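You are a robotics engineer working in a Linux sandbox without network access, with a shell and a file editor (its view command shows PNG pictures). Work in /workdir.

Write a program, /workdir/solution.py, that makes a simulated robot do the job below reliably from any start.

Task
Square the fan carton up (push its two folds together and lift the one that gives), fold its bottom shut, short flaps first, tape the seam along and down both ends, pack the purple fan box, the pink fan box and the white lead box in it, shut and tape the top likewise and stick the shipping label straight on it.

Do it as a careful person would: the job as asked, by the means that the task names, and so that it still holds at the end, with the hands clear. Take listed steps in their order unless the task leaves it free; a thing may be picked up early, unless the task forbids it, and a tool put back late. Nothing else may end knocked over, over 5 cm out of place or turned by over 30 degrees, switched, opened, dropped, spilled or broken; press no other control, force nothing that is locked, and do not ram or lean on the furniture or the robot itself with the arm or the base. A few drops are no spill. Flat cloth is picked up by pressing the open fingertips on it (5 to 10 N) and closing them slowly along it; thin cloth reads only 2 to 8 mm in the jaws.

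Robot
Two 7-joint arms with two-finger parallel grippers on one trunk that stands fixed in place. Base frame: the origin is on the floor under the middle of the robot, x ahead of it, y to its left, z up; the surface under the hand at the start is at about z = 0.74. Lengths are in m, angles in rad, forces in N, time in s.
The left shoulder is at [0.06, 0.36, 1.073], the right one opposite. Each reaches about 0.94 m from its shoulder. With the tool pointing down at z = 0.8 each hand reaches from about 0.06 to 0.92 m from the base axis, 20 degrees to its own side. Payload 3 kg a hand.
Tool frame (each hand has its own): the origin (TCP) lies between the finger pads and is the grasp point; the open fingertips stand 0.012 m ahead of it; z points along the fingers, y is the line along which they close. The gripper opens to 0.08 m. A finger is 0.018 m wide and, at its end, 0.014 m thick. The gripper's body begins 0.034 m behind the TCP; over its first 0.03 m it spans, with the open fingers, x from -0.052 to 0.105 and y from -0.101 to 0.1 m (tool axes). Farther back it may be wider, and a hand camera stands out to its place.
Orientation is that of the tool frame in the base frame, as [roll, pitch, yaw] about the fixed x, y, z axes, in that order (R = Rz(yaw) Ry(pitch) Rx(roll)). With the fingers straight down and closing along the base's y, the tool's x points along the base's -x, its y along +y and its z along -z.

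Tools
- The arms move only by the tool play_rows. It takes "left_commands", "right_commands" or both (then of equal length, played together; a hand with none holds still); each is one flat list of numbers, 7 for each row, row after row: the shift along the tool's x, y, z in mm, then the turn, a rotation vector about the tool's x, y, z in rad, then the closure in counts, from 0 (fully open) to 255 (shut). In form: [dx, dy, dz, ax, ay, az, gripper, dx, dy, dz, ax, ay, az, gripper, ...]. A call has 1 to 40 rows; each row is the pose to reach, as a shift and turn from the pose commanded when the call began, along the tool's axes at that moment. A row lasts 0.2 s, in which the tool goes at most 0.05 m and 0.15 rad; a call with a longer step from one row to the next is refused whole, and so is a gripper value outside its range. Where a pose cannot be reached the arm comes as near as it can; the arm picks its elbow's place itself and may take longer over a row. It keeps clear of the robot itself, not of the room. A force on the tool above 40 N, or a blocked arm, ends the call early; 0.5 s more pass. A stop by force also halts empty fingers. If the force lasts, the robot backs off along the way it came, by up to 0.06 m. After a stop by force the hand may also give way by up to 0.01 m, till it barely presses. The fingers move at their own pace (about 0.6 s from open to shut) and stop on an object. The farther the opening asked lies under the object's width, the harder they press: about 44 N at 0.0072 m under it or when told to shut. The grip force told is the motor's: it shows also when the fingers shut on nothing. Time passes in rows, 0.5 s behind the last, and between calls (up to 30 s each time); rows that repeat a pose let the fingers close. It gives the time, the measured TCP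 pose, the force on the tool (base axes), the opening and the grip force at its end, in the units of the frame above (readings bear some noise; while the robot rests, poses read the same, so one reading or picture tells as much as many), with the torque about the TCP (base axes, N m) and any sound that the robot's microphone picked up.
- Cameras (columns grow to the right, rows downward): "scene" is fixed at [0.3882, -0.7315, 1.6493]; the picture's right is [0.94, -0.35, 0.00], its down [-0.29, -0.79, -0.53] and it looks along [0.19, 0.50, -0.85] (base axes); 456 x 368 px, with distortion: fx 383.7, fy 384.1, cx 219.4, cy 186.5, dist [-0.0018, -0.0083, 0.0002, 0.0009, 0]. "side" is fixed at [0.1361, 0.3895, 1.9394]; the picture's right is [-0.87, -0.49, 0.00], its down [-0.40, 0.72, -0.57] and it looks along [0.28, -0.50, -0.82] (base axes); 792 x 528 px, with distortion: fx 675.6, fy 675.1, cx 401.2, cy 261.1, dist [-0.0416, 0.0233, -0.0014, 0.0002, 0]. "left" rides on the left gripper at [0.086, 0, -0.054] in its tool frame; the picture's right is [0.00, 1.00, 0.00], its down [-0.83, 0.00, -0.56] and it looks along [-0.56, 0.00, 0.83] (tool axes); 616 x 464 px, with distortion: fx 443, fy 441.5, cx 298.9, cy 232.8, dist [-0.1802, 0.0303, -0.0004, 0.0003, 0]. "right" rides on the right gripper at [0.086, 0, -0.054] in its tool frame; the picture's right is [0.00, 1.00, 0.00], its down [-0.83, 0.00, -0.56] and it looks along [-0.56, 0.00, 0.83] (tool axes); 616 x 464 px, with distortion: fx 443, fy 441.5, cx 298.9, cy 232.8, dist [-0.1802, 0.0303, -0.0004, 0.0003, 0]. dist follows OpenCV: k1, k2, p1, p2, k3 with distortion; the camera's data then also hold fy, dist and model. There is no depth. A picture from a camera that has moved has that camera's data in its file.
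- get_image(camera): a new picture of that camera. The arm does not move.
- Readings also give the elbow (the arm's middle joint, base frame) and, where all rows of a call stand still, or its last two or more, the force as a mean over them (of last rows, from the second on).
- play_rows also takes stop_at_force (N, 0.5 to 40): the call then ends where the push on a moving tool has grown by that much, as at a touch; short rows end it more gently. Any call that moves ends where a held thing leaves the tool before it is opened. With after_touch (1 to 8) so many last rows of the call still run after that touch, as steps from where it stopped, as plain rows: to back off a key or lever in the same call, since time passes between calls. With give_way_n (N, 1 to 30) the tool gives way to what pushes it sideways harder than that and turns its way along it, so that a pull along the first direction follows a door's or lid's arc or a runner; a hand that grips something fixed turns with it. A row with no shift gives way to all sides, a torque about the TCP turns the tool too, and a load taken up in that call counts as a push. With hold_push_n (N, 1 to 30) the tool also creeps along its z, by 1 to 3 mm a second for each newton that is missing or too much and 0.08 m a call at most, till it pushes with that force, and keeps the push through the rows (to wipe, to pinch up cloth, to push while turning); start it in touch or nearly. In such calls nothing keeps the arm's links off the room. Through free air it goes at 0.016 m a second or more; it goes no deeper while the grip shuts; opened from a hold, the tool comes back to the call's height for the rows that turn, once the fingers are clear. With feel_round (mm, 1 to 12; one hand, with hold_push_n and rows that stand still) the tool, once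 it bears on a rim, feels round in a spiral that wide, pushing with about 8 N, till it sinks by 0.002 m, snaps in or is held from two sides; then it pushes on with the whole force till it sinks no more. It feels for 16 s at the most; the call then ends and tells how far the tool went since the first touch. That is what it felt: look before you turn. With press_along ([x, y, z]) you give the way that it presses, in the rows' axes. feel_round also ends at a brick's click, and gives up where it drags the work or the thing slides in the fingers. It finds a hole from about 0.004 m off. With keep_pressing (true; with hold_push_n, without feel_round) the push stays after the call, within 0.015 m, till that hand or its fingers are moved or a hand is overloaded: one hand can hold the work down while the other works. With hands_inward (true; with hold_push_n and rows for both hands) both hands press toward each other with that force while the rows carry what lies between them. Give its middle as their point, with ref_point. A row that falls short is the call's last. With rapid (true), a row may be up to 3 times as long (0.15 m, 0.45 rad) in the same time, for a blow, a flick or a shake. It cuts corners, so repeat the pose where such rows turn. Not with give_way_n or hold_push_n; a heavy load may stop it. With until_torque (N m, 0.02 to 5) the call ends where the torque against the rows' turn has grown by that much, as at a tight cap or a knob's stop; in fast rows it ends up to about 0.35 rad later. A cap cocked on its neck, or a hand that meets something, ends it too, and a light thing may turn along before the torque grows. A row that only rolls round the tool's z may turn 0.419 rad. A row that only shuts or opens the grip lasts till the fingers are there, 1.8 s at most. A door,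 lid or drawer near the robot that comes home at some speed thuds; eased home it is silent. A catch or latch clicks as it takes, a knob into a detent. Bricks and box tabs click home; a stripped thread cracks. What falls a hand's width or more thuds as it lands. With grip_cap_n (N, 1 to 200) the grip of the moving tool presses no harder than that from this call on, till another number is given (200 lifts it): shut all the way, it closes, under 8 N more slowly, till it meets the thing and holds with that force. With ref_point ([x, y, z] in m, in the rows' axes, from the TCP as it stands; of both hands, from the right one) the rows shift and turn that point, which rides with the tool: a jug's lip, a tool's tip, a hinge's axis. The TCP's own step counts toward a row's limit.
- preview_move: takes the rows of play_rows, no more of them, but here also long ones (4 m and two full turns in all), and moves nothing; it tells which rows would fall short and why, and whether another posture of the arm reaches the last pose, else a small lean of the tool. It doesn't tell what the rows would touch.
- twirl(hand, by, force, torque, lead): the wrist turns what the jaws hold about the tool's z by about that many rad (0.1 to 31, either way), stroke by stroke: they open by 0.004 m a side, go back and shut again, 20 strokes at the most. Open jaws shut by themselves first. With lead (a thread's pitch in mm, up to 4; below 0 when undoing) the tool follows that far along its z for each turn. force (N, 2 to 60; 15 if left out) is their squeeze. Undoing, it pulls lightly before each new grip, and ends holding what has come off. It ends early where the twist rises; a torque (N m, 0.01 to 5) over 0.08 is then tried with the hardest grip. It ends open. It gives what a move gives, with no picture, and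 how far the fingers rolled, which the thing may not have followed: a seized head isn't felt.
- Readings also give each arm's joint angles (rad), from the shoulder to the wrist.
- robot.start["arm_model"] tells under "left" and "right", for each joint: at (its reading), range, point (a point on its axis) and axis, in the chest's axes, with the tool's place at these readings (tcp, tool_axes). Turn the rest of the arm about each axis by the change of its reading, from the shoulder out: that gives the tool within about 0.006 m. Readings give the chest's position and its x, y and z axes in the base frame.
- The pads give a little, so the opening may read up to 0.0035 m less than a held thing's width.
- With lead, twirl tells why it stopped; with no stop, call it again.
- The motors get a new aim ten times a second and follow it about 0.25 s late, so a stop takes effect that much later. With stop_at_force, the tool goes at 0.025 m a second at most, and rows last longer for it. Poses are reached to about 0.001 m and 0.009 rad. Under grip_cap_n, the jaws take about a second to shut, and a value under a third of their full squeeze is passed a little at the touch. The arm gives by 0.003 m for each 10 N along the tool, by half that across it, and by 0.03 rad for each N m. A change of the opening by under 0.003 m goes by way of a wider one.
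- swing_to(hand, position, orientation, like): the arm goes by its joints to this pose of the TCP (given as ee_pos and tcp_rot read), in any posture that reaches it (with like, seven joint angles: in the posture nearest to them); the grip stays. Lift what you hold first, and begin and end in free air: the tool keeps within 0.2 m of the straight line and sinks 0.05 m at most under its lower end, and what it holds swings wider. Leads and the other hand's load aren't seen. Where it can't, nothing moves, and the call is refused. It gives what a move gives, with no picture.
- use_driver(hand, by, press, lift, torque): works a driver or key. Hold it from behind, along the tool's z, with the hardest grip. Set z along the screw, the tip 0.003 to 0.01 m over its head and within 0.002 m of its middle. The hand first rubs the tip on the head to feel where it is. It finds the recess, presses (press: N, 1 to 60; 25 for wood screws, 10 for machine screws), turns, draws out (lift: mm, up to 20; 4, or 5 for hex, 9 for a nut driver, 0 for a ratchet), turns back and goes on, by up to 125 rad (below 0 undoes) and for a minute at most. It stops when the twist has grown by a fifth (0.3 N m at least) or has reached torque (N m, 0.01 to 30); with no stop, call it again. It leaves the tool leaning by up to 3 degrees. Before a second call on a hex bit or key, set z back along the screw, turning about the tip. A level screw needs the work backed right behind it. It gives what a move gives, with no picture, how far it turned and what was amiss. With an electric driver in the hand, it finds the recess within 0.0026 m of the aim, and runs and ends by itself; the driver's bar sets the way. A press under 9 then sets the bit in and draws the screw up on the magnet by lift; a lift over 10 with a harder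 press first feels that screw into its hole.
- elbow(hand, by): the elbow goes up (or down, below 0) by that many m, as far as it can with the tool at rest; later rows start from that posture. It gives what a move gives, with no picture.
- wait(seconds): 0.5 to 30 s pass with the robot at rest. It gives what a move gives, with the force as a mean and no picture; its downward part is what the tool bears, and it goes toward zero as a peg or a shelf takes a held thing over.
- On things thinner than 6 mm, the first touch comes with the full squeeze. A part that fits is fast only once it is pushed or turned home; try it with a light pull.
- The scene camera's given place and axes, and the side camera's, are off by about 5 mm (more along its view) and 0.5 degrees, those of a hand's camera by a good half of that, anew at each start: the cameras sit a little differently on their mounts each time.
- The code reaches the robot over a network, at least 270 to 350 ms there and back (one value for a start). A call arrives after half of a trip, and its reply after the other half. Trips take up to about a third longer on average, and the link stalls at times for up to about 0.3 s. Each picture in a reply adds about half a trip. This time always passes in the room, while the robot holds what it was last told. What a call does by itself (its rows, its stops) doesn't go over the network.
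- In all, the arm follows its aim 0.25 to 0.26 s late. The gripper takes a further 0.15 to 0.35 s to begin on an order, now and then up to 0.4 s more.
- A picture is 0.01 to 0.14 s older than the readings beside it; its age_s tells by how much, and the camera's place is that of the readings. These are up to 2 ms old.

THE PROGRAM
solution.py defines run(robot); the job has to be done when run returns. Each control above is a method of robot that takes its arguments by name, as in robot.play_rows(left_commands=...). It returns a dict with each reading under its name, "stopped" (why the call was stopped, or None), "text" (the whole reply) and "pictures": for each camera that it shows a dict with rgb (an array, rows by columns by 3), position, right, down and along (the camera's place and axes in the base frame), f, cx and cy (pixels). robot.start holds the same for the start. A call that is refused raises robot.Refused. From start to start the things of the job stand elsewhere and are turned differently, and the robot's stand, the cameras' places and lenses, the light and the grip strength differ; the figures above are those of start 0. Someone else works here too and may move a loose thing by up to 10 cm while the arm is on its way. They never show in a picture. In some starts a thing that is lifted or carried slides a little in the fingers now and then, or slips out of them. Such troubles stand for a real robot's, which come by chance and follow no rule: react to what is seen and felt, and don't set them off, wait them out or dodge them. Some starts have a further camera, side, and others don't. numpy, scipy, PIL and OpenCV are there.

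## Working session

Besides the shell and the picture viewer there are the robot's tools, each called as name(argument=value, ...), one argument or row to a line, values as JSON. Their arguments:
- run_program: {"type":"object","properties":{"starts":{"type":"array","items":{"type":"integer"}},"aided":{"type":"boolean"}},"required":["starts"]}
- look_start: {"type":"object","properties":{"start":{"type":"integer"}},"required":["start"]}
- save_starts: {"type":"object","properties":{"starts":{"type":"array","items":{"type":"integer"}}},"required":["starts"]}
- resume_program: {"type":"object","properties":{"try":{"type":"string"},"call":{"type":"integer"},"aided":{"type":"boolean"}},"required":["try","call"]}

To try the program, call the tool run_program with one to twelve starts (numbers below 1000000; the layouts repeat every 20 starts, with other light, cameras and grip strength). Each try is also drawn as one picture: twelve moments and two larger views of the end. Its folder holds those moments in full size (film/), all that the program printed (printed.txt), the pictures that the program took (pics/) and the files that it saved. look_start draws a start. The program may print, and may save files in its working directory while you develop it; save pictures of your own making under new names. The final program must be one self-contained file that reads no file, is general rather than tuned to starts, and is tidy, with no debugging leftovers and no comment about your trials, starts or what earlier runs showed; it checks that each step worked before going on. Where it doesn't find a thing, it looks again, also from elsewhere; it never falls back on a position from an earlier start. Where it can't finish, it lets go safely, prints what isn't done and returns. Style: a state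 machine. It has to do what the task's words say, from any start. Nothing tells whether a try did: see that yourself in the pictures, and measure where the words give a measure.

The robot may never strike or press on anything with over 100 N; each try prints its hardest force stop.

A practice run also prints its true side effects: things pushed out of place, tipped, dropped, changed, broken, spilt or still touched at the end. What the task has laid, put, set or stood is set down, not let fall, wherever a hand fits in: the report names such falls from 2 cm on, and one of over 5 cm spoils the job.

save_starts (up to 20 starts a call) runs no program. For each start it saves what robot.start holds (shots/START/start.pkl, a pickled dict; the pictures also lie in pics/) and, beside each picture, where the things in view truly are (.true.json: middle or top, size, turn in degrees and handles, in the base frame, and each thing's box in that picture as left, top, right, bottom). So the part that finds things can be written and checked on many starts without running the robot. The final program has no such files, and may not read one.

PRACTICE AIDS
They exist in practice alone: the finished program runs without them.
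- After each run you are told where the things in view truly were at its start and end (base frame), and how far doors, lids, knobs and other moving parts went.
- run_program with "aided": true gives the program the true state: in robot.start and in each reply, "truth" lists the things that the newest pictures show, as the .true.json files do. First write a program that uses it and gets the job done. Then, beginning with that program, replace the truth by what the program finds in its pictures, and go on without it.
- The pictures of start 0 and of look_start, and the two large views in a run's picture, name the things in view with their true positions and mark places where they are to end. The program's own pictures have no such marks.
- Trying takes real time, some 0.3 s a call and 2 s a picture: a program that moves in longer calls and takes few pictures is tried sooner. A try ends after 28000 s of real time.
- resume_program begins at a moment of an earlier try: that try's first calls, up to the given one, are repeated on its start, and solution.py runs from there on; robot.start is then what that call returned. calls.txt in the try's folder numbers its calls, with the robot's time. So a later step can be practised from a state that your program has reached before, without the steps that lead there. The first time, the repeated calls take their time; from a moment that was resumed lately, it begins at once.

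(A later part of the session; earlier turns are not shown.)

run_program(
  starts=[34,39,61,23,45,64,77,28],
  aided=true,
)

```text
start 34: the program ran to its end; ended at 437 s after 179 calls; force stops 4, the hardest at 49 N; side effects: none; picture: runs/048_start34/film.png
truly, at the start (base frame, m): fan carton middle [0.398, -0.17, 0.742], turned -90.0 degrees; purple fan box middle [0.335, 0.088, 0.778], turned -90.0 degrees; fan carton inside top [0.353, -0.17, 0.843], turned -90.0 degrees; pink fan box middle [0.308, 0.227, 0.778], turned 166.0 degrees; white lead box middle [0.348, 0.009, 0.76], turned -89.0 degrees; shipping label middle [0.518, 0.06, 0.815], turned -90.0 degrees; label feeder middle [0.544, 0.06, 0.777], turned -90.0 degrees; leaflet middle [0.737, -0.29, 0.873], turned -90.0 degrees; fan carton left top flap middle [0.495, -0.15, 0.749], turned to 0.0 degrees (shut 90.0, open 0.0); fan carton front top flap middle [0.499, -0.17, 0.742], turned to 0.0 degrees (shut 90.0, open 0.0); fan carton back top flap middle [0.499, -0.37, 0.753], turned to 0.0 degrees (shut 90.0, open 0.0); fan carton left wall middle [0.398, -0.15, 0.749], turned to 2.0 degrees (shut 90.0, open 0.0); fan carton right top flap middle [0.495, -0.39, 0.745], turned to -0.0 degrees (shut 90.0, open 0.0); fan carton back wall middle [0.398, -0.37, 0.753], turned to 178.0 degrees (shut 90.0, open 0.0); fan carton right wall middle [0.398, -0.39, 0.745], turned to 2.0 degrees (shut 90.0, open 0.0); red scrap tray middle [0.498, 0.375, 0.755], turned -90.0 degrees
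truly, at the end (base frame, m): fan carton middle [0.358, -0.102, 0.891], turned -137.0 degrees; purple fan box middle [0.335, 0.088, 0.778], turned -90.0 degrees; fan carton inside top [0.427, -0.176, 0.936], turned -137.0 degrees; pink fan box middle [0.308, 0.227, 0.778], turned 166.0 degrees; white lead box middle [0.348, 0.009, 0.76], turned -89.0 degrees; shipping label middle [0.518, 0.06, 0.815], turned -90.0 degrees; fan carton front bottom flap middle [0.358, -0.102, 0.993], turned to 0.2 degrees (shut 90.0, open 0.0); fan carton back bottom flap middle [0.497, -0.25, 0.993], turned to -0.1 degrees (shut 90.0, open 0.0); fan carton right bottom flap middle [0.34, -0.257, 0.989], turned to 3.3 degrees (shut 90.0, open 0.0)
truly, parts that move: fan carton left top flap turns from 90 (shut) to 0 (open) degrees: 0 at the start, 0 to 0 on the way, 0 at the end; fan carton front top flap turns from 90 (shut) to 0 (open) degrees: 0 at the start, -0.3 to 0.6 on the way, -0.3 at the end; fan carton back top flap turns from 90 (shut) to 0 (open) degrees: 0 at the start, 0 to 2.2 on the way, 2 at the end; fan carton left wall turns from 90 (shut) to 0 (open) degrees: 2 at the start, 2 to 135 on the way, 90.4 at the end; fan carton right top flap turns from 90 (shut) to 0 (open) degrees: -0 at the start, -0 to -0 on the way, -0 at the end; fan carton back wall turns from 90 (shut) to 0 (open) degrees: 178 at the start, 45 to 178 on the way, 89.6 at the end; fan carton right wall turns from 90 (shut) to 0 (open) degrees: 2 at the start, 2 to 135 on the way, 90.4 at the end; fan carton back bottom flap turns from 90 (shut) to 0 (open) degrees: 0 at the start, -0.3 to 0.2 on the way, -0.1 at the end
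#61   fold_short failed: a move was cut short: stopped in row 3 (right hand): the force on the tool passed its limit at 47 N (the readings are from after the stop); the commanded pose is now the measured one
#91   fold_short failed: a move was cut short: stopped in row 3 (right hand): the force on the tool passed its limit at 49 N (the readings are from after the stop); the commanded pose is now the measured one
#121   fold_short failed: a move was cut short: stopped in row 3 (right hand): the force on the tool passed its limit at 46 N (the readings are from after the stop); the commanded pose is now the measured one
#151   fold_short failed: a move was cut short: stopped in row 3 (right hand): the force on the tool passed its limit at 44 N (the readings are from after the stop); the commanded pose is now the measured one
#179 Not done: shut and tape the bottom; pack the purple box; pack the pink box; pack the white box; shut and tape the top; stick the label on.

start 39: the program ran to its end; ended at 310 s after 126 calls; force stops 0; side effects: none; picture: runs/048_start39/film.png
truly, at the start (base frame, m): fan carton middle [0.36, -0.174, 0.742], turned -97.0 degrees; purple fan box middle [0.347, 0.076, 0.778], turned -90.0 degrees; fan carton inside top [0.316, -0.168, 0.843], turned -97.0 degrees; pink fan box middle [0.322, 0.283, 0.778], turned -129.0 degrees; white lead box middle [0.365, 0.009, 0.76], turned -89.0 degrees; shipping label middle [0.548, 0.062, 0.815], turned -90.0 degrees; leaflet middle [0.718, -0.316, 0.873], turned -89.0 degrees; label feeder middle [0.574, 0.062, 0.777], turned -90.0 degrees; red scrap tray middle [0.498, 0.375, 0.755], turned -90.0 degrees; fan carton back top flap middle [0.437, -0.384, 0.753],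 turned to 0.0 degrees (shut 90.0, open 0.0); fan carton front top flap middle [0.461, -0.186, 0.742], turned to 0.0 degrees (shut 90.0, open 0.0); fan carton left top flap middle [0.459, -0.165, 0.749], turned to 0.0 degrees (shut 90.0, open 0.0); fan carton back wall middle [0.336, -0.372, 0.753], turned to 178.0 degrees (shut 90.0, open 0.0); new impeller middle [0.373, 0.415, 0.752], turned -90.0 degrees; fan carton left wall middle [0.363, -0.154, 0.749], turned to 2.0 degrees (shut 90.0, open 0.0); fan carton right wall middle [0.334, -0.392, 0.745], turned to 2.0 degrees (shut 90.0, open 0.0)
truly, at the end (base frame, m): fan carton middle [0.363, -0.162, 0.742], turned -97.0 degrees; purple fan box middle [0.347, 0.076, 0.778], turned -90.0 degrees; fan carton inside top [0.319, -0.157, 0.843], turned -97.0 degrees; pink fan box middle [0.322, 0.283, 0.778], turned -129.0 degrees; white lead box middle [0.366, 0.018, 0.76], turned -86.0 degrees; shipping label middle [0.548, 0.062, 0.815], turned -90.0 degrees; fan carton back bottom flap middle [0.238, -0.348, 0.753], turned to 0.1 degrees (shut 90.0, open 0.0); fan carton back wall middle [0.338, -0.36, 0.753], turned to 178.0 degrees (shut 90.0, open 0.0); fan carton right bottom flap middle [0.239, -0.368, 0.745], turned to 0.1 degrees (shut 90.0, open 0.0); fan carton right wall middle [0.336, -0.381, 0.745], turned to 2.0 degrees (shut 90.0, open 0.0); fan carton left bottom flap middle [0.269, -0.13, 0.749], turned to 0.0 degrees (shut 90.0, open 0.0); fan carton front bottom flap middle [0.262, -0.15, 0.742], turned to 0.2 degrees (shut 90.0, open 0.0); red tape gun middle [0.409, -0.622, 0.769], turned 32.0 degrees; fan carton left wall middle [0.365, -0.142, 0.749], turned to 2.0 degrees (shut 90.0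, open 0.0); fan carton back top flap middle [0.439, -0.373, 0.752], turned to 0.2 degrees (shut 90.0, open 0.0); fan carton right top flap middle [0.432, -0.392, 0.745], turned to 0.0 degrees (shut 90.0, open 0.0)
truly, parts that move: fan carton back top flap turns from 90 (shut) to 0 (open) degrees: 0 at the start, 0 to 0.2 on the way, 0.2 at the end; fan carton front top flap turns from 90 (shut) to 0 (open) degrees: 0 at the start, 0 to 0.1 on the way, -0 at the end; fan carton left top flap turns from 90 (shut) to 0 (open) degrees: 0 at the start, 0 to 0.3 on the way, 0.2 at the end; fan carton back wall turns from 90 (shut) to 0 (open) degrees: 178 at the start, 150.4 to 178 on the way, 178 at the end; fan carton left wall turns from 90 (shut) to 0 (open) degrees: 2 at the start, 2 to 29.6 on the way, 2 at the end; fan carton right wall turns from 90 (shut) to 0 (open) degrees: 2 at the start, 2 to 29.6 on the way, 2 at the end; fan carton right bottom flap turns from 90 (shut) to 0 (open) degrees: -0 at the start, -0 to 0.1 on the way, 0.1 at the end; fan carton back bottom flap turns from 90 (shut) to 0 (open) degrees: 0 at the start, 0 to 0.1 on the way, 0.1 at the end
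#43   stand_up failed: nothing to press on for: left and right
#44   let_go failed: a move was cut short: out of reach
#45   let_go failed: a move was cut short: out of reach
#61   square failed: the flaps were missed
#82   square failed: the flaps were missed
#103   square failed: the flaps were missed
#116   square failed: a move was cut short: out of reach
#118   let_go failed: a move was cut short: out of reach
#120   let_go failed: a move was cut short: out of reach
#122   let_go failed: a move was cut short: out of reach
#124   let_go failed: a move was cut short: out of reach
#126   let_go failed: a move was cut short: out of reach
#126 Not done: square the carton up; shut and tape the bottom; pack the purple box; pack the pink box; pack the white box; shut and tape the top; stick the label on.

start 61: the program ran to its end; ended at 394 s after 168 calls; force stops 3, the hardest at 43 N; side effects: pk carton back bottom is still touched; pk carton front bottom is still touched; pk gun is still touched; picture: runs/048_start61/film.png
truly, at the start (base frame, m): fan carton middle [0.39, -0.078, 0.742], turned -78.0 degrees; purple fan box middle [0.338, 0.208, 0.778], turned -99.0 degrees; fan carton inside top [0.346, -0.087, 0.844], turned -78.0 degrees; pink fan box middle [0.422, 0.315, 0.778], turned -102.0 degrees; white lead box middle [0.312, 0.112, 0.76], turned -103.0 degrees; shipping label middle [0.54, 0.139, 0.815], turned -84.0 degrees; leaflet middle [0.73, -0.244, 0.873], turned -87.0 degrees; label feeder middle [0.566, 0.142, 0.777], turned -84.0 degrees; fan carton back top flap middle [0.531, -0.252, 0.753], turned to 0.0 degrees (shut 90.0, open 0.0); fan carton left top flap middle [0.481, -0.038, 0.749], turned to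 0.0 degrees (shut 90.0, open 0.0); fan carton front top flap middle [0.489, -0.057, 0.742], turned to 0.0 degrees (shut 90.0, open 0.0); red scrap tray middle [0.498, 0.475, 0.755], turned -90.0 degrees; fan carton back wall middle [0.432, -0.274, 0.753], turned to 178.0 degrees (shut 90.0, open 0.0); fan carton left wall middle [0.386, -0.058, 0.749], turned to 2.0 degrees (shut 90.0, open 0.0); new impeller middle [0.373, 0.515, 0.752], turned -90.0 degrees
truly, at the end (base frame, m): fan carton middle [0.342, -0.009, 0.891], turned -127.0 degrees; purple fan box middle [0.338, 0.208, 0.778], turned -99.0 degrees; fan carton inside top [0.423, -0.07, 0.936], turned -127.0 degrees; pink fan box middle [0.422, 0.315, 0.778], turned -102.0 degrees; white lead box middle [0.312, 0.112, 0.76], turned -103.0 degrees; shipping label middle [0.54, 0.139, 0.815], turned -84.0 degrees; fan carton right bottom flap middle [0.38, -0.131, 0.938], turned to 89.7 degrees (shut 90.0, open 0.0); red tape gun middle [0.334, -0.325, 1.347], turned 26.0 degrees; fan carton back bottom flap middle [0.46, -0.106, 0.945], turned to 86.9 degrees (shut 90.0, open 0.0); fan carton front bottom flap middle [0.382, -0.04, 0.945], turned to 86.9 degrees (shut 90.0, open 0.0); fan carton right wall middle [0.348, -0.171, 0.891], turned to 88.1 degrees (shut 90.0, open 0.0); fan carton left bottom flap middle [0.463, -0.015, 0.938], turned to 89.7 degrees (shut 90.0, open 0.0); fan carton back wall middle [0.501, -0.137, 0.891], turned to 91.9 degrees (shut 90.0, open 0.0); fan carton right top flap middle [0.348, -0.171, 0.794], turned to -0.0 degrees (shut 90.0, open 0.0); fan carton left wall middle [0.494, 0.024, 0.891], turned to 88.1 degrees (shut 90.0, open 0.0); fan carton back top flap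 middle [0.499, -0.136, 0.79], turned to 2.2 degrees (shut 90.0, open 0.0)
truly, parts that move: fan carton back top flap turns from 90 (shut) to 0 (open) degrees: 0 at the start, -1.7 to 4.8 on the way, 2.2 at the end; fan carton left top flap turns from 90 (shut) to 0 (open) degrees: 0 at the start, 0 to 0 on the way, 0 at the end; fan carton front top flap turns from 90 (shut) to 0 (open) degrees: 0 at the start, -0.3 to 3.2 on the way, 2.1 at the end; fan carton back wall turns from 90 (shut) to 0 (open) degrees: 178 at the start, 45 to 178 on the way, 91.9 at the end; fan carton left wall turns from 90 (shut) to 0 (open) degrees: 2 at the start, 2 to 135 on the way, 88.1 at the end; fan carton back bottom flap turns from 90 (shut) to 0 (open) degrees: 0 at the start, -16 to 90.2 on the way, 86.9 at the end; fan carton right wall turns from 90 (shut) to 0 (open) degrees: 2 at the start, 2 to 135 on the way, 88.1 at the end; fan carton right top flap turns from 90 (shut) to 0 (open) degrees: -0 at the start, -0 to -0 on the way, -0 at the end
#87   fold_short failed: a short flap was missed
#158   start_tape failed: a move was cut short: stopped in row 28 (right hand): the force on the tool passed its limit at 40 N (the readings are from after the stop); the commanded pose is now the measured one
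#160   let_go failed: a move was cut short: stopped in row 3 (right hand): the force on the tool passed its limit at 43 N (the readings are from after the stop); the commanded pose is now the measured one
#161   let_go failed: a move was cut short: out of reach
#163   let_go failed: a move was cut short: out of reach
#166   let_go failed: a move was cut short: out of reach
#168   let_go failed: a move was cut short: stopped in row 4 (right hand): the force on the tool passed its limit at 40 N (the readings are from after the stop); the commanded pose is now the measured one
#168 Not done: shut and tape the bottom; pack the purple box; pack the pink box; pack the white box; shut and tape the top; stick the label on.

start 23: the program ran to its end; ended at 1590 s after 645 calls; force stops 5, the hardest at 51 N; side effects: none; picture: runs/048_start23/film.png
truly, at the start (base frame, m): fan carton middle [0.481, -0.304, 0.742], turned -78.0 degrees; purple fan box middle [0.434, -0.041, 0.778], turned -99.0 degrees; fan carton inside top [0.438, -0.314, 0.843], turned -78.0 degrees; pink fan box middle [0.426, 0.122, 0.778], turned -111.0 degrees; white lead box middle [0.53, -0.129, 0.76], turned 94.0 degrees; shipping label middle [0.602, -0.013, 0.815], turned -91.0 degrees; label feeder middle [0.628, -0.014, 0.777], turned -91.0 degrees; fan carton back wall middle [0.524, -0.5, 0.753], turned to 178.0 degrees (shut 90.0, open 0.0); fan carton back bottom flap middle [0.425, -0.521, 0.753], turned to 0.0 degrees (shut 90.0, open 0.0); fan carton back top flap middle [0.623, -0.478, 0.753], turned to 0.0 degrees (shut 90.0, open 0.0); fan carton left top flap middle [0.572, -0.264, 0.749], turned to 0.0 degrees (shut 90.0, open 0.0); fan carton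 left wall middle [0.477, -0.285, 0.749], turned to 2.0 degrees (shut 90.0, open 0.0); fan carton front bottom flap middle [0.382, -0.326, 0.742], turned to 0.0 degrees (shut 90.0, open 0.0); fan carton left bottom flap middle [0.382, -0.306, 0.749], turned to 0.0 degrees (shut 90.0, open 0.0); red scrap tray middle [0.598, 0.275, 0.755], turned -90.0 degrees; red tape gun middle [0.508, -0.68, 0.769], turned -5.0 degrees
truly, at the end (base frame, m): fan carton middle [0.457, -0.119, 0.792], turned 0.0 degrees; purple fan box middle [0.547, -0.222, 0.785], turned 0.0 degrees; pink fan box middle [0.368, -0.219, 0.785], turned -178.0 degrees; white lead box middle [0.461, -0.22, 0.765], turned 1.0 degrees; shipping label middle [0.45, -0.172, 0.845], turned -91.0 degrees; fan carton back top flap middle [0.463, -0.272, 0.843], turned to 89.6 degrees (shut 90.0, open 0.0); fan carton front top flap middle [0.457, -0.17, 0.843], turned to 90.0 degrees (shut 90.0, open 0.0); fan carton left top flap middle [0.389, -0.22, 0.839], turned to 89.8 degrees (shut 90.0, open 0.0); fan carton right top flap middle [0.532, -0.223, 0.839], turned to 89.8 degrees (shut 90.0, open 0.0); fan carton back wall middle [0.464, -0.323, 0.792], turned to 91.8 degrees (shut 90.0, open 0.0); fan carton left wall middle [0.338, -0.222, 0.792], turned to 88.2 degrees (shut 90.0, open 0.0)
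truly, parts that move: fan carton back wall turns from 90 (shut) to 0 (open) degrees: 178 at the start, 45 to 178 on the way, 91.8 at the end; fan carton back bottom flap turns from 90 (shut) to 0 (open) degrees: 0 at the start, -15.8 to 90.2 on the way, 90 at the end; fan carton back top flap turns from 90 (shut) to 0 (open) degrees: 0 at the start, -14 to 90.2 on the way, 89.6 at the end; fan carton left top flap turns from 90 (shut) to 0 (open) degrees: 0 at the start, -1.6 to 96.2 on the way, 89.8 at the end; fan carton left wall turns from 90 (shut) to 0 (open) degrees: 2 at the start, 2 to 135 on the way, 88.2 at the end; fan carton front bottom flap turns from 90 (shut) to 0 (open) degrees: 0 at the start, -0.1 to 90.2 on the way, 90 at the end; fan carton left bottom flap turns from 90 (shut) to 0 (open) degrees: 0 at the start, -0.1 to 95.5 on the way, 89.8 at the end; fan carton front top flap turns from 90 (shut) to 0 (open) degrees: 0 at the start, -1 to 90.2 on the way, 90 at the end
#101   fold_short failed: a move was cut short: stopped in row 3 (right hand): the force on the tool passed its limit at 46 N (the readings are from after the stop); the commanded pose is now the measured one
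#131   fold_short failed: a move was cut short: stopped in row 3 (right hand): the force on the tool passed its limit at 45 N (the readings are from after the stop); the commanded pose is now the measured one
#206    pivot -0.6
#278    taped True
#324    inside True
#354    inside True
#376    inside True
#397   fold_short failed: a move was cut short: stopped in row 3 (right hand): the force on the tool passed its limit at 48 N (the readings are from after the stop); the commanded pose is now the measured one
#427   fold_short failed: a move was cut short: stopped in row 3 (right hand): the force on the tool passed its limit at 44 N (the readings are from after the stop); the commanded pose is now the measured one
#501    pivot -0.8
#573    taped False
#581   face_feeder failed: a move was cut short: stopped in row 2 (right hand): the force on the tool passed its limit at 51 N (the readings are from after the stop); the commanded pose is now the measured one
#591    label_on None
#645    label_on -0.15930649627895832
#645 All done.

start 45: the program ran to its end; ended at 485 s after 194 calls; force stops 4, the hardest at 47 N; side effects: none; picture: runs/048_start45/film.png
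truly, at the start (base frame, m): fan carton middle [0.448, -0.17, 0.742], turned -90.0 degrees; purple fan box middle [0.385, 0.088, 0.778], turned -90.0 degrees; fan carton inside top [0.403, -0.17, 0.843], turned -90.0 degrees; pink fan box middle [0.342, 0.25, 0.778], turned -66.0 degrees; white lead box middle [0.398, 0.009, 0.76], turned -89.0 degrees; shipping label middle [0.568, 0.06, 0.815], turned -90.0 degrees; leaflet middle [0.787, -0.29, 0.873], turned -90.0 degrees; label feeder middle [0.594, 0.06, 0.777], turned -90.0 degrees; fan carton back top flap middle [0.549, -0.37, 0.753], turned to 0.0 degrees (shut 90.0, open 0.0); fan carton left top flap middle [0.545, -0.15, 0.749], turned to 0.0 degrees (shut 90.0, open 0.0); fan carton front top flap middle [0.549, -0.17, 0.742], turned to 0.0 degrees (shut 90.0, open 0.0); fan carton back wall middle [0.448, -0.37, 0.753], turned to 178.0 degrees (shut 90.0, open 0.0); fan carton left wall middle [0.448, -0.15, 0.749], turned to 2.0 degrees (shut 90.0, open 0.0); red scrap tray middle [0.548, 0.375, 0.755], turned -90.0 degrees; fan carton back bottom flap middle [0.347, -0.37, 0.753], turned to 0.0 degrees (shut 90.0, open 0.0); fan carton left bottom flap middle [0.351, -0.15, 0.749], turned to 0.0 degrees (shut 90.0, open 0.0)
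truly, at the end (base frame, m): fan carton middle [0.412, -0.101, 0.891], turned -140.0 degrees; purple fan box middle [0.385, 0.088, 0.778], turned -90.0 degrees; fan carton inside top [0.477, -0.179, 0.936], turned -140.0 degrees; pink fan box middle [0.342, 0.25, 0.778], turned -66.0 degrees; white lead box middle [0.398, 0.009, 0.76], turned -89.0 degrees; shipping label middle [0.568, 0.06, 0.815], turned -90.0 degrees; fan carton front bottom flap middle [0.412, -0.101, 0.993], turned to -0.1 degrees (shut 90.0, open 0.0); fan carton back bottom flap middle [0.54, -0.259, 0.993], turned to 0.1 degrees (shut 90.0, open 0.0); fan carton right bottom flap middle [0.381, -0.258, 0.989], turned to -1.2 degrees (shut 90.0, open 0.0)
truly, parts that move: fan carton back top flap turns from 90 (shut) to 0 (open) degrees: 0 at the start, 0 to 1.9 on the way, 1.2 at the end; fan carton left top flap turns from 90 (shut) to 0 (open) degrees: 0 at the start, 0 to 0 on the way, 0 at the end; fan carton front top flap turns from 90 (shut) to 0 (open) degrees: 0 at the start, 0 to 1.1 on the way, 0.8 at the end; fan carton back wall turns from 90 (shut) to 0 (open) degrees: 178 at the start, 45 to 178 on the way, 90.7 at the end; fan carton left wall turns from 90 (shut) to 0 (open) degrees: 2 at the start, 2 to 135 on the way, 89.3 at the end; fan carton back bottom flap turns from 90 (shut) to 0 (open) degrees: 0 at the start, -0.5 to 0.5 on the way, 0.1 at the end; fan carton left bottom flap turns from 90 (shut) to 0 (open) degrees: 0 at the start, -0.1 to 0 on the way, -0.1 at the end; fan carton right bottom flap turns from 90 (shut) to 0 (open) degrees: -0 at the start, -1.5 to -0 on the way, -1.2 at the end
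#76   fold_short failed: a move was cut short: stopped in row 3 (right hand): the force on the tool passed its limit at 46 N (the readings are from after the stop); the commanded pose is now the measured one
#106   fold_short failed: a move was cut short: stopped in row 3 (right hand): the force on the tool passed its limit at 45 N (the readings are from after the stop); the commanded pose is now the measured one
#136   fold_short failed: a move was cut short: stopped in row 3 (right hand): the force on the tool passed its limit at 44 N (the readings are from after the stop); the commanded pose is now the measured one
#166   fold_short failed: a move was cut short: stopped in row 3 (right hand): the force on the tool passed its limit at 47 N (the readings are from after the stop); the commanded pose is now the measured one
#194 Not done: shut and tape the bottom; pack the purple box; pack the pink box; pack the white box; shut and tape the top; stick the label on.

start 64: the program ran to its end; ended at 1142 s after 439 calls; force stops 1, the hardest at 42 N; side effects: none; picture: runs/048_start64/film.png
truly, at the start (base frame, m): purple fan box middle [0.404, 0.074, 0.778], turned -90.0 degrees; fan carton inside top [0.403, -0.12, 0.843], turned -90.0 degrees; pink fan box middle [0.361, 0.295, 0.778], turned -160.0 degrees; white lead box middle [0.529, 0.243, 0.76], turned -3.0 degrees; shipping label middle [0.568, 0.11, 0.815], turned -90.0 degrees; leaflet middle [0.787, -0.24, 0.873], turned -90.0 degrees; fan carton left top flap middle [0.545, -0.1, 0.749], turned to 0.0 degrees (shut 90.0, open 0.0); fan carton front top flap middle [0.549, -0.12, 0.742], turned to 0.0 degrees (shut 90.0, open 0.0); fan carton back top flap middle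 [0.549, -0.32, 0.753], turned to 0.0 degrees (shut 90.0, open 0.0); fan carton right top flap middle [0.545, -0.34, 0.745], turned to -0.0 degrees (shut 90.0, open 0.0); fan carton left wall middle [0.448, -0.1, 0.749], turned to 2.0 degrees (shut 90.0, open 0.0); red scrap tray middle [0.548, 0.425, 0.755], turned -90.0 degrees; fan carton back wall middle [0.448, -0.32, 0.753], turned to 178.0 degrees (shut 90.0, open 0.0); label feeder middle [0.594, 0.11, 0.777], turned -90.0 degrees; fan carton right wall middle [0.448, -0.34, 0.745], turned to 2.0 degrees (shut 90.0, open 0.0); new impeller middle [0.423, 0.465, 0.752], turned -90.0 degrees
truly, at the end (base frame, m): fan carton middle [0.456, -0.058, 0.792], turned 0.0 degrees; purple fan box middle [0.548, -0.151, 0.786], turned -175.0 degrees; fan carton inside top [0.456, -0.159, 0.748], turned 0.0 degrees; pink fan box middle [0.361, 0.295, 0.778], turned -160.0 degrees; white lead box middle [0.529, 0.243, 0.76], turned -3.0 degrees; shipping label middle [0.568, 0.11, 0.815], turned -90.0 degrees; fan carton back top flap middle [0.463, -0.26, 0.894], turned to 1.4 degrees (shut 90.0, open 0.0); fan carton front top flap middle [0.456, -0.058, 0.894], turned to 1.3 degrees (shut 90.0, open 0.0); fan carton left top flap middle [0.337, -0.16, 0.89], turned to -0.0 degrees (shut 90.0, open 0.0)
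truly, parts that move: fan carton left top flap turns from 90 (shut) to 0 (open) degrees: 0 at the start, 0 to 0 on the way, -0 at the end; fan carton front top flap turns from 90 (shut) to 0 (open) degrees: 0 at the start, -1.9 to 4.8 on the way, 1.3 at the end; fan carton back top flap turns from 90 (shut) to 0 (open) degrees: 0 at the start, 0 to 7.4 on the way, 1.4 at the end; fan carton right top flap turns from 90 (shut) to 0 (open) degrees: -0 at the start, -0 to -0 on the way, -0 at the end; fan carton left wall turns from 90 (shut) to 0 (open) degrees: 2 at the start, 2 to 135 on the way, 88.1 at the end; fan carton back wall turns from 90 (shut) to 0 (open) degrees: 178 at the start, 45 to 178 on the way, 91.9 at the end; fan carton right wall turns from 90 (shut) to 0 (open) degrees: 2 at the start, 2 to 135 on the way, 88.1 at the end; fan carton right bottom flap turns from 90 (shut) to 0 (open) degrees: -0 at the start, -6 to 96.9 on the way, 89.8 at the end
#77   fold_short failed: a move was cut short: stopped in row 1 (right hand): the force on the tool passed its limit at 42 N (the readings are from after the stop); the commanded pose is now the measured one
#152    pivot -0.8
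#222    taped False
#268    inside True
#299   pack failed: cannot get to: pink
#308    inside False
#343   pack failed: cannot get to: pink
#352    inside False
#383   pack failed: cannot get to: pink
#392    inside False
#427   pack failed: cannot get to: pink
#436    inside False
#439 Not done: pack the pink box; pack the white box; shut and tape the top; stick the label on.

start 77: the program ran to its end; ended at 358 s after 150 calls; force stops 1, the hardest at 40 N; side effects: none; picture: runs/048_start77/film.png
truly, at the start (base frame, m): fan carton middle [0.695, -0.159, 0.742], turned -83.0 degrees; purple fan box middle [0.652, 0.084, 0.778], turned -91.0 degrees; fan carton inside top [0.651, -0.165, 0.843], turned -83.0 degrees; pink fan box middle [0.638, 0.205, 0.778], turned 79.0 degrees; white lead box middle [0.663, 0.016, 0.76], turned -89.0 degrees; shipping label middle [0.828, 0.038, 0.815], turned -94.0 degrees; fan carton back bottom flap middle [0.62, -0.371, 0.753], turned to 0.0 degrees (shut 90.0, open 0.0); fan carton right bottom flap middle [0.626, -0.39, 0.745], turned to -0.0 degrees (shut 90.0, open 0.0); fan carton front bottom flap middle [0.594, -0.172, 0.742], turned to 0.0 degrees (shut 90.0, open 0.0); fan carton left bottom flap middle [0.596, -0.152, 0.749], turned to 0.0 degrees (shut 90.0, open 0.0); fan carton back wall middle [0.72, -0.358, 0.753], turned to 178.0 degrees (shut 90.0, open 0.0); fan carton left wall middle [0.692, -0.14, 0.749], turned to 2.0 degrees (shut 90.0, open 0.0); fan carton back top flap middle [0.821, -0.345, 0.753], turned to 0.0 degrees (shut 90.0, open 0.0); fan carton left top flap middle [0.789, -0.127, 0.749], turned to 0.0 degrees (shut 90.0, open 0.0); fan carton front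 top flap middle [0.795, -0.147, 0.742], turned to 0.0 degrees (shut 90.0, open 0.0); label feeder middle [0.854, 0.036, 0.777], turned -94.0 degrees
truly, at the end (base frame, m): fan carton middle [0.622, -0.065, 0.891], turned -172.0 degrees; purple fan box middle [0.652, 0.084, 0.778], turned -91.0 degrees; fan carton inside top [0.636, -0.166, 0.936], turned -172.0 degrees; pink fan box middle [0.638, 0.205, 0.778], turned 79.0 degrees; white lead box middle [0.663, 0.016, 0.76], turned -89.0 degrees; shipping label middle [0.828, 0.038, 0.815], turned -94.0 degrees; fan carton front bottom flap middle [0.626, -0.096, 0.982], turned to 37.7 degrees (shut 90.0, open 0.0); fan carton back bottom flap middle [0.649, -0.267, 0.993], turned to -0.0 degrees (shut 90.0, open 0.0); fan carton left bottom flap middle [0.706, -0.156, 0.941], turned to 87.1 degrees (shut 90.0, open 0.0); fan carton right bottom flap middle [0.565, -0.176, 0.941], turned to 86.4 degrees (shut 90.0, open 0.0); fan carton right wall middle [0.515, -0.183, 0.891], turned to 89.7 degrees (shut 90.0, open 0.0); fan carton back wall middle [0.649, -0.267, 0.891], turned to 90.3 degrees (shut 90.0, open 0.0); fan carton left wall middle [0.756, -0.149, 0.891], turned to 89.7 degrees (shut 90.0, open 0.0); fan carton front top flap middle [0.622, -0.066, 0.79], turned to 1.5 degrees (shut 90.0, open 0.0); fan carton right top flap middle [0.515, -0.183, 0.794], turned to -0.0 degrees (shut 90.0, open 0.0); fan carton left top flap middle [0.756, -0.149, 0.794], turned to 0.0 degrees (shut 90.0, open 0.0)
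truly, parts that move: fan carton back bottom flap turns from 90 (shut) to 0 (open) degrees: 0 at the start, -13.6 to 0.2 on the way, -0 at the end; fan carton right bottom flap turns from 90 (shut) to 0 (open) degrees: -0 at the start, -0 to 95.4 on the way, 86.4 at the end; fan carton front bottom flap turns from 90 (shut) to 0 (open) degrees: 0 at the start, -0.2 to 83.1 on the way, 37.7 at the end; fan carton left bottom flap turns from 90 (shut) to 0 (open) degrees: 0 at the start, 0 to 96.7 on the way, 87.1 at the end; fan carton back wall turns from 90 (shut) to 0 (open) degrees: 178 at the start, 45 to 178 on the way, 90.3 at the end; fan carton left wall turns from 90 (shut) to 0 (open) degrees: 2 at the start, 2 to 135 on the way, 89.7 at the end; fan carton back top flap turns from 90 (shut) to 0 (open) degrees: 0 at the start, -1.7 to 4.9 on the way, 1.7 at the end; fan carton left top flap turns from 90 (shut) to 0 (open) degrees: 0 at the start, 0 to 0 on the way, 0 at the end
#84   fold_long failed: a move was cut short: stopped in row 3 (left hand): the force on the tool passed its limit at 40 N (the readings are from after the stop); the commanded pose is now the measured one
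#99   square failed: the flaps were missed
#114   square failed: the flaps were missed
#129   square failed: the flaps were missed
#144   square failed: the flaps were missed
#150 Not done: shut and tape the bottom; pack the purple box; pack the pink box; pack the white box; shut and tape the top; stick the label on.

start 28: the program ran to its end; ended at 360 s after 152 calls; force stops 1, the hardest at 43 N; side effects: none; picture: runs/048_start28/film.png
truly, at the start (base frame, m): fan carton middle [0.419, -0.13, 0.742], turned -81.0 degrees; purple fan box middle [0.369, 0.127, 0.778], turned -91.0 degrees; fan carton inside top [0.375, -0.137, 0.843], turned -81.0 degrees; pink fan box middle [0.464, 0.256, 0.778], turned 61.0 degrees; white lead box middle [0.411, 0.046, 0.76], turned -81.0 degrees; shipping label middle [0.631, 0.094, 0.815], turned -115.0 degrees; leaflet middle [0.806, -0.284, 0.873], turned -90.0 degrees; fan carton back top flap middle [0.549, -0.313, 0.753], turned to 0.0 degrees (shut 90.0, open 0.0); red scrap tray middle [0.548, 0.425, 0.755], turned -90.0 degrees; label feeder middle [0.654, 0.083, 0.777], turned -115.0 degrees; new impeller middle [0.423, 0.465, 0.752], turned -90.0 degrees; fan carton front top flap middle [0.519, -0.115, 0.742], turned to 0.0 degrees (shut 90.0, open 0.0); fan carton left top flap middle [0.512, -0.096, 0.749], turned to 0.0 degrees (shut 90.0, open 0.0); fan carton back wall middle [0.449, -0.328, 0.753], turned to 178.0 degrees (shut 90.0, open 0.0); fan carton left wall middle [0.416, -0.111, 0.749], turned to 2.0 degrees (shut 90.0, open 0.0); broken impeller middle [0.343, 0.545, 0.752], turned -90.0 degrees
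truly, at the end (base frame, m): fan carton middle [0.405, -0.045, 0.891], turned -139.0 degrees; purple fan box middle [0.369, 0.127, 0.778], turned -91.0 degrees; fan carton inside top [0.473, -0.121, 0.936], turned -139.0 degrees; pink fan box middle [0.464, 0.256, 0.778], turned 61.0 degrees; white lead box middle [0.411, 0.046, 0.76], turned -81.0 degrees; shipping label middle [0.631, 0.094, 0.815], turned -115.0 degrees; fan carton back bottom flap middle [0.538, -0.199, 0.993], turned to -0.2 degrees (shut 90.0, open 0.0); fan carton front bottom flap middle [0.427, -0.07, 0.98], turned to 41.2 degrees (shut 90.0, open 0.0); fan carton right bottom flap middle [0.419, -0.169, 0.942], turned to 86.2 degrees (shut 90.0, open 0.0); fan carton left bottom flap middle [0.525, -0.074, 0.94], turned to 87.9 degrees (shut 90.0, open 0.0); fan carton back wall middle [0.538, -0.199, 0.891], turned to 90.8 degrees (shut 90.0, open 0.0); fan carton left wall middle [0.563, -0.041, 0.891], turned to 89.2 degrees (shut 90.0, open 0.0); fan carton right wall middle [0.38, -0.203, 0.891], turned to 89.2 degrees (shut 90.0, open 0.0); fan carton back top flap middle [0.538, -0.199, 0.79], turned to 0.5 degrees (shut 90.0, open 0.0); fan carton left top flap middle [0.563, -0.041, 0.794], turned to 0.0 degrees (shut 90.0, open 0.0); fan carton front top flap middle [0.406, -0.046, 0.79], turned to 1.4 degrees (shut 90.0, open 0.0)
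truly, parts that move: fan carton back top flap turns from 90 (shut) to 0 (open) degrees: 0 at the start, 0 to 7.7 on the way, 0.5 at the end; fan carton front top flap turns from 90 (shut) to 0 (open) degrees: 0 at the start, 0 to 1.8 on the way, 1.4 at the end; fan carton left top flap turns from 90 (shut) to 0 (open) degrees: 0 at the start, 0 to 0 on the way, 0 at the end; fan carton back wall turns from 90 (shut) to 0 (open) degrees: 178 at the start, 45 to 178 on the way, 90.8 at the end; fan carton left wall turns from 90 (shut) to 0 (open) degrees: 2 at the start, 2 to 135 on the way, 89.2 at the end; fan carton back bottom flap turns from 90 (shut) to 0 (open) degrees: 0 at the start, -12.7 to 1.8 on the way, -0.2 at the end; fan carton right wall turns from 90 (shut) to 0 (open) degrees: 2 at the start, 2 to 135 on the way, 89.2 at the end; fan carton right top flap turns from 90 (shut) to 0 (open) degrees: -0 at the start, -0 to -0 on the way, -0 at the end
#86   fold_long failed: a move was cut short: stopped in row 3 (left hand): the force on the tool passed its limit at 43 N (the readings are from after the stop); the commanded pose is now the measured one
#101   square failed: the flaps were missed
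#116   square failed: the flaps were missed
#131   square failed: the flaps were missed
#146   square failed: the flaps were missed
#152 Not done: shut and tape the bottom; pack the purple box; pack the pink box; pack the white box; shut and tape the top; stick the label on.
```

```bash
cd /workdir; ls; wc -l core.py things.py sight.py eyes.py job.py dev.py
```

```text
__pycache__
aa.pkl
aa.py
aa2.py
aa3.py
bak
cal.py
clear.py
core.py
dev.py
dl.py
drawlay.py
exp.py
exp_diamond.py
exp_foldb.py
exp_gun.py
exp_label.py
exp_look.py
exp_old.py
exp_pry.py
exp_sq.py
exp_stand.py
extra.json
eyes.py
fake.py
fake.txt
fake_all.txt
fakejob.py
finds.py
good045.py
gunslip.py
ikfit.py
job.py
job_old.py
kin.py
lay2.py
layouts.py
lib0.py
logs.py
mk.sh
mkextra.py
mont.py
pics
roller.py
runs
scan.py
scan.txt
scan2.py
scan3.py
scan4.py
scan5.py
scan_old.txt
seam.py
shapes.py
shots
sight.py
snd.py
solution.py
start0
stations.py
su.py
t.py
t_cl.py
t_h2.py
t_handle.py
t_hold.py
t_in.py
t_plan.py
t_seam.py
t_tape.py
t_w.py
tb.py
things.py
tp.py
trace.py
v
vc.py
vt.py
wall.py
  374 core.py
   94 things.py
  294 sight.py
  128 eyes.py
  795 job.py
   83 dev.py
 1768 total
```

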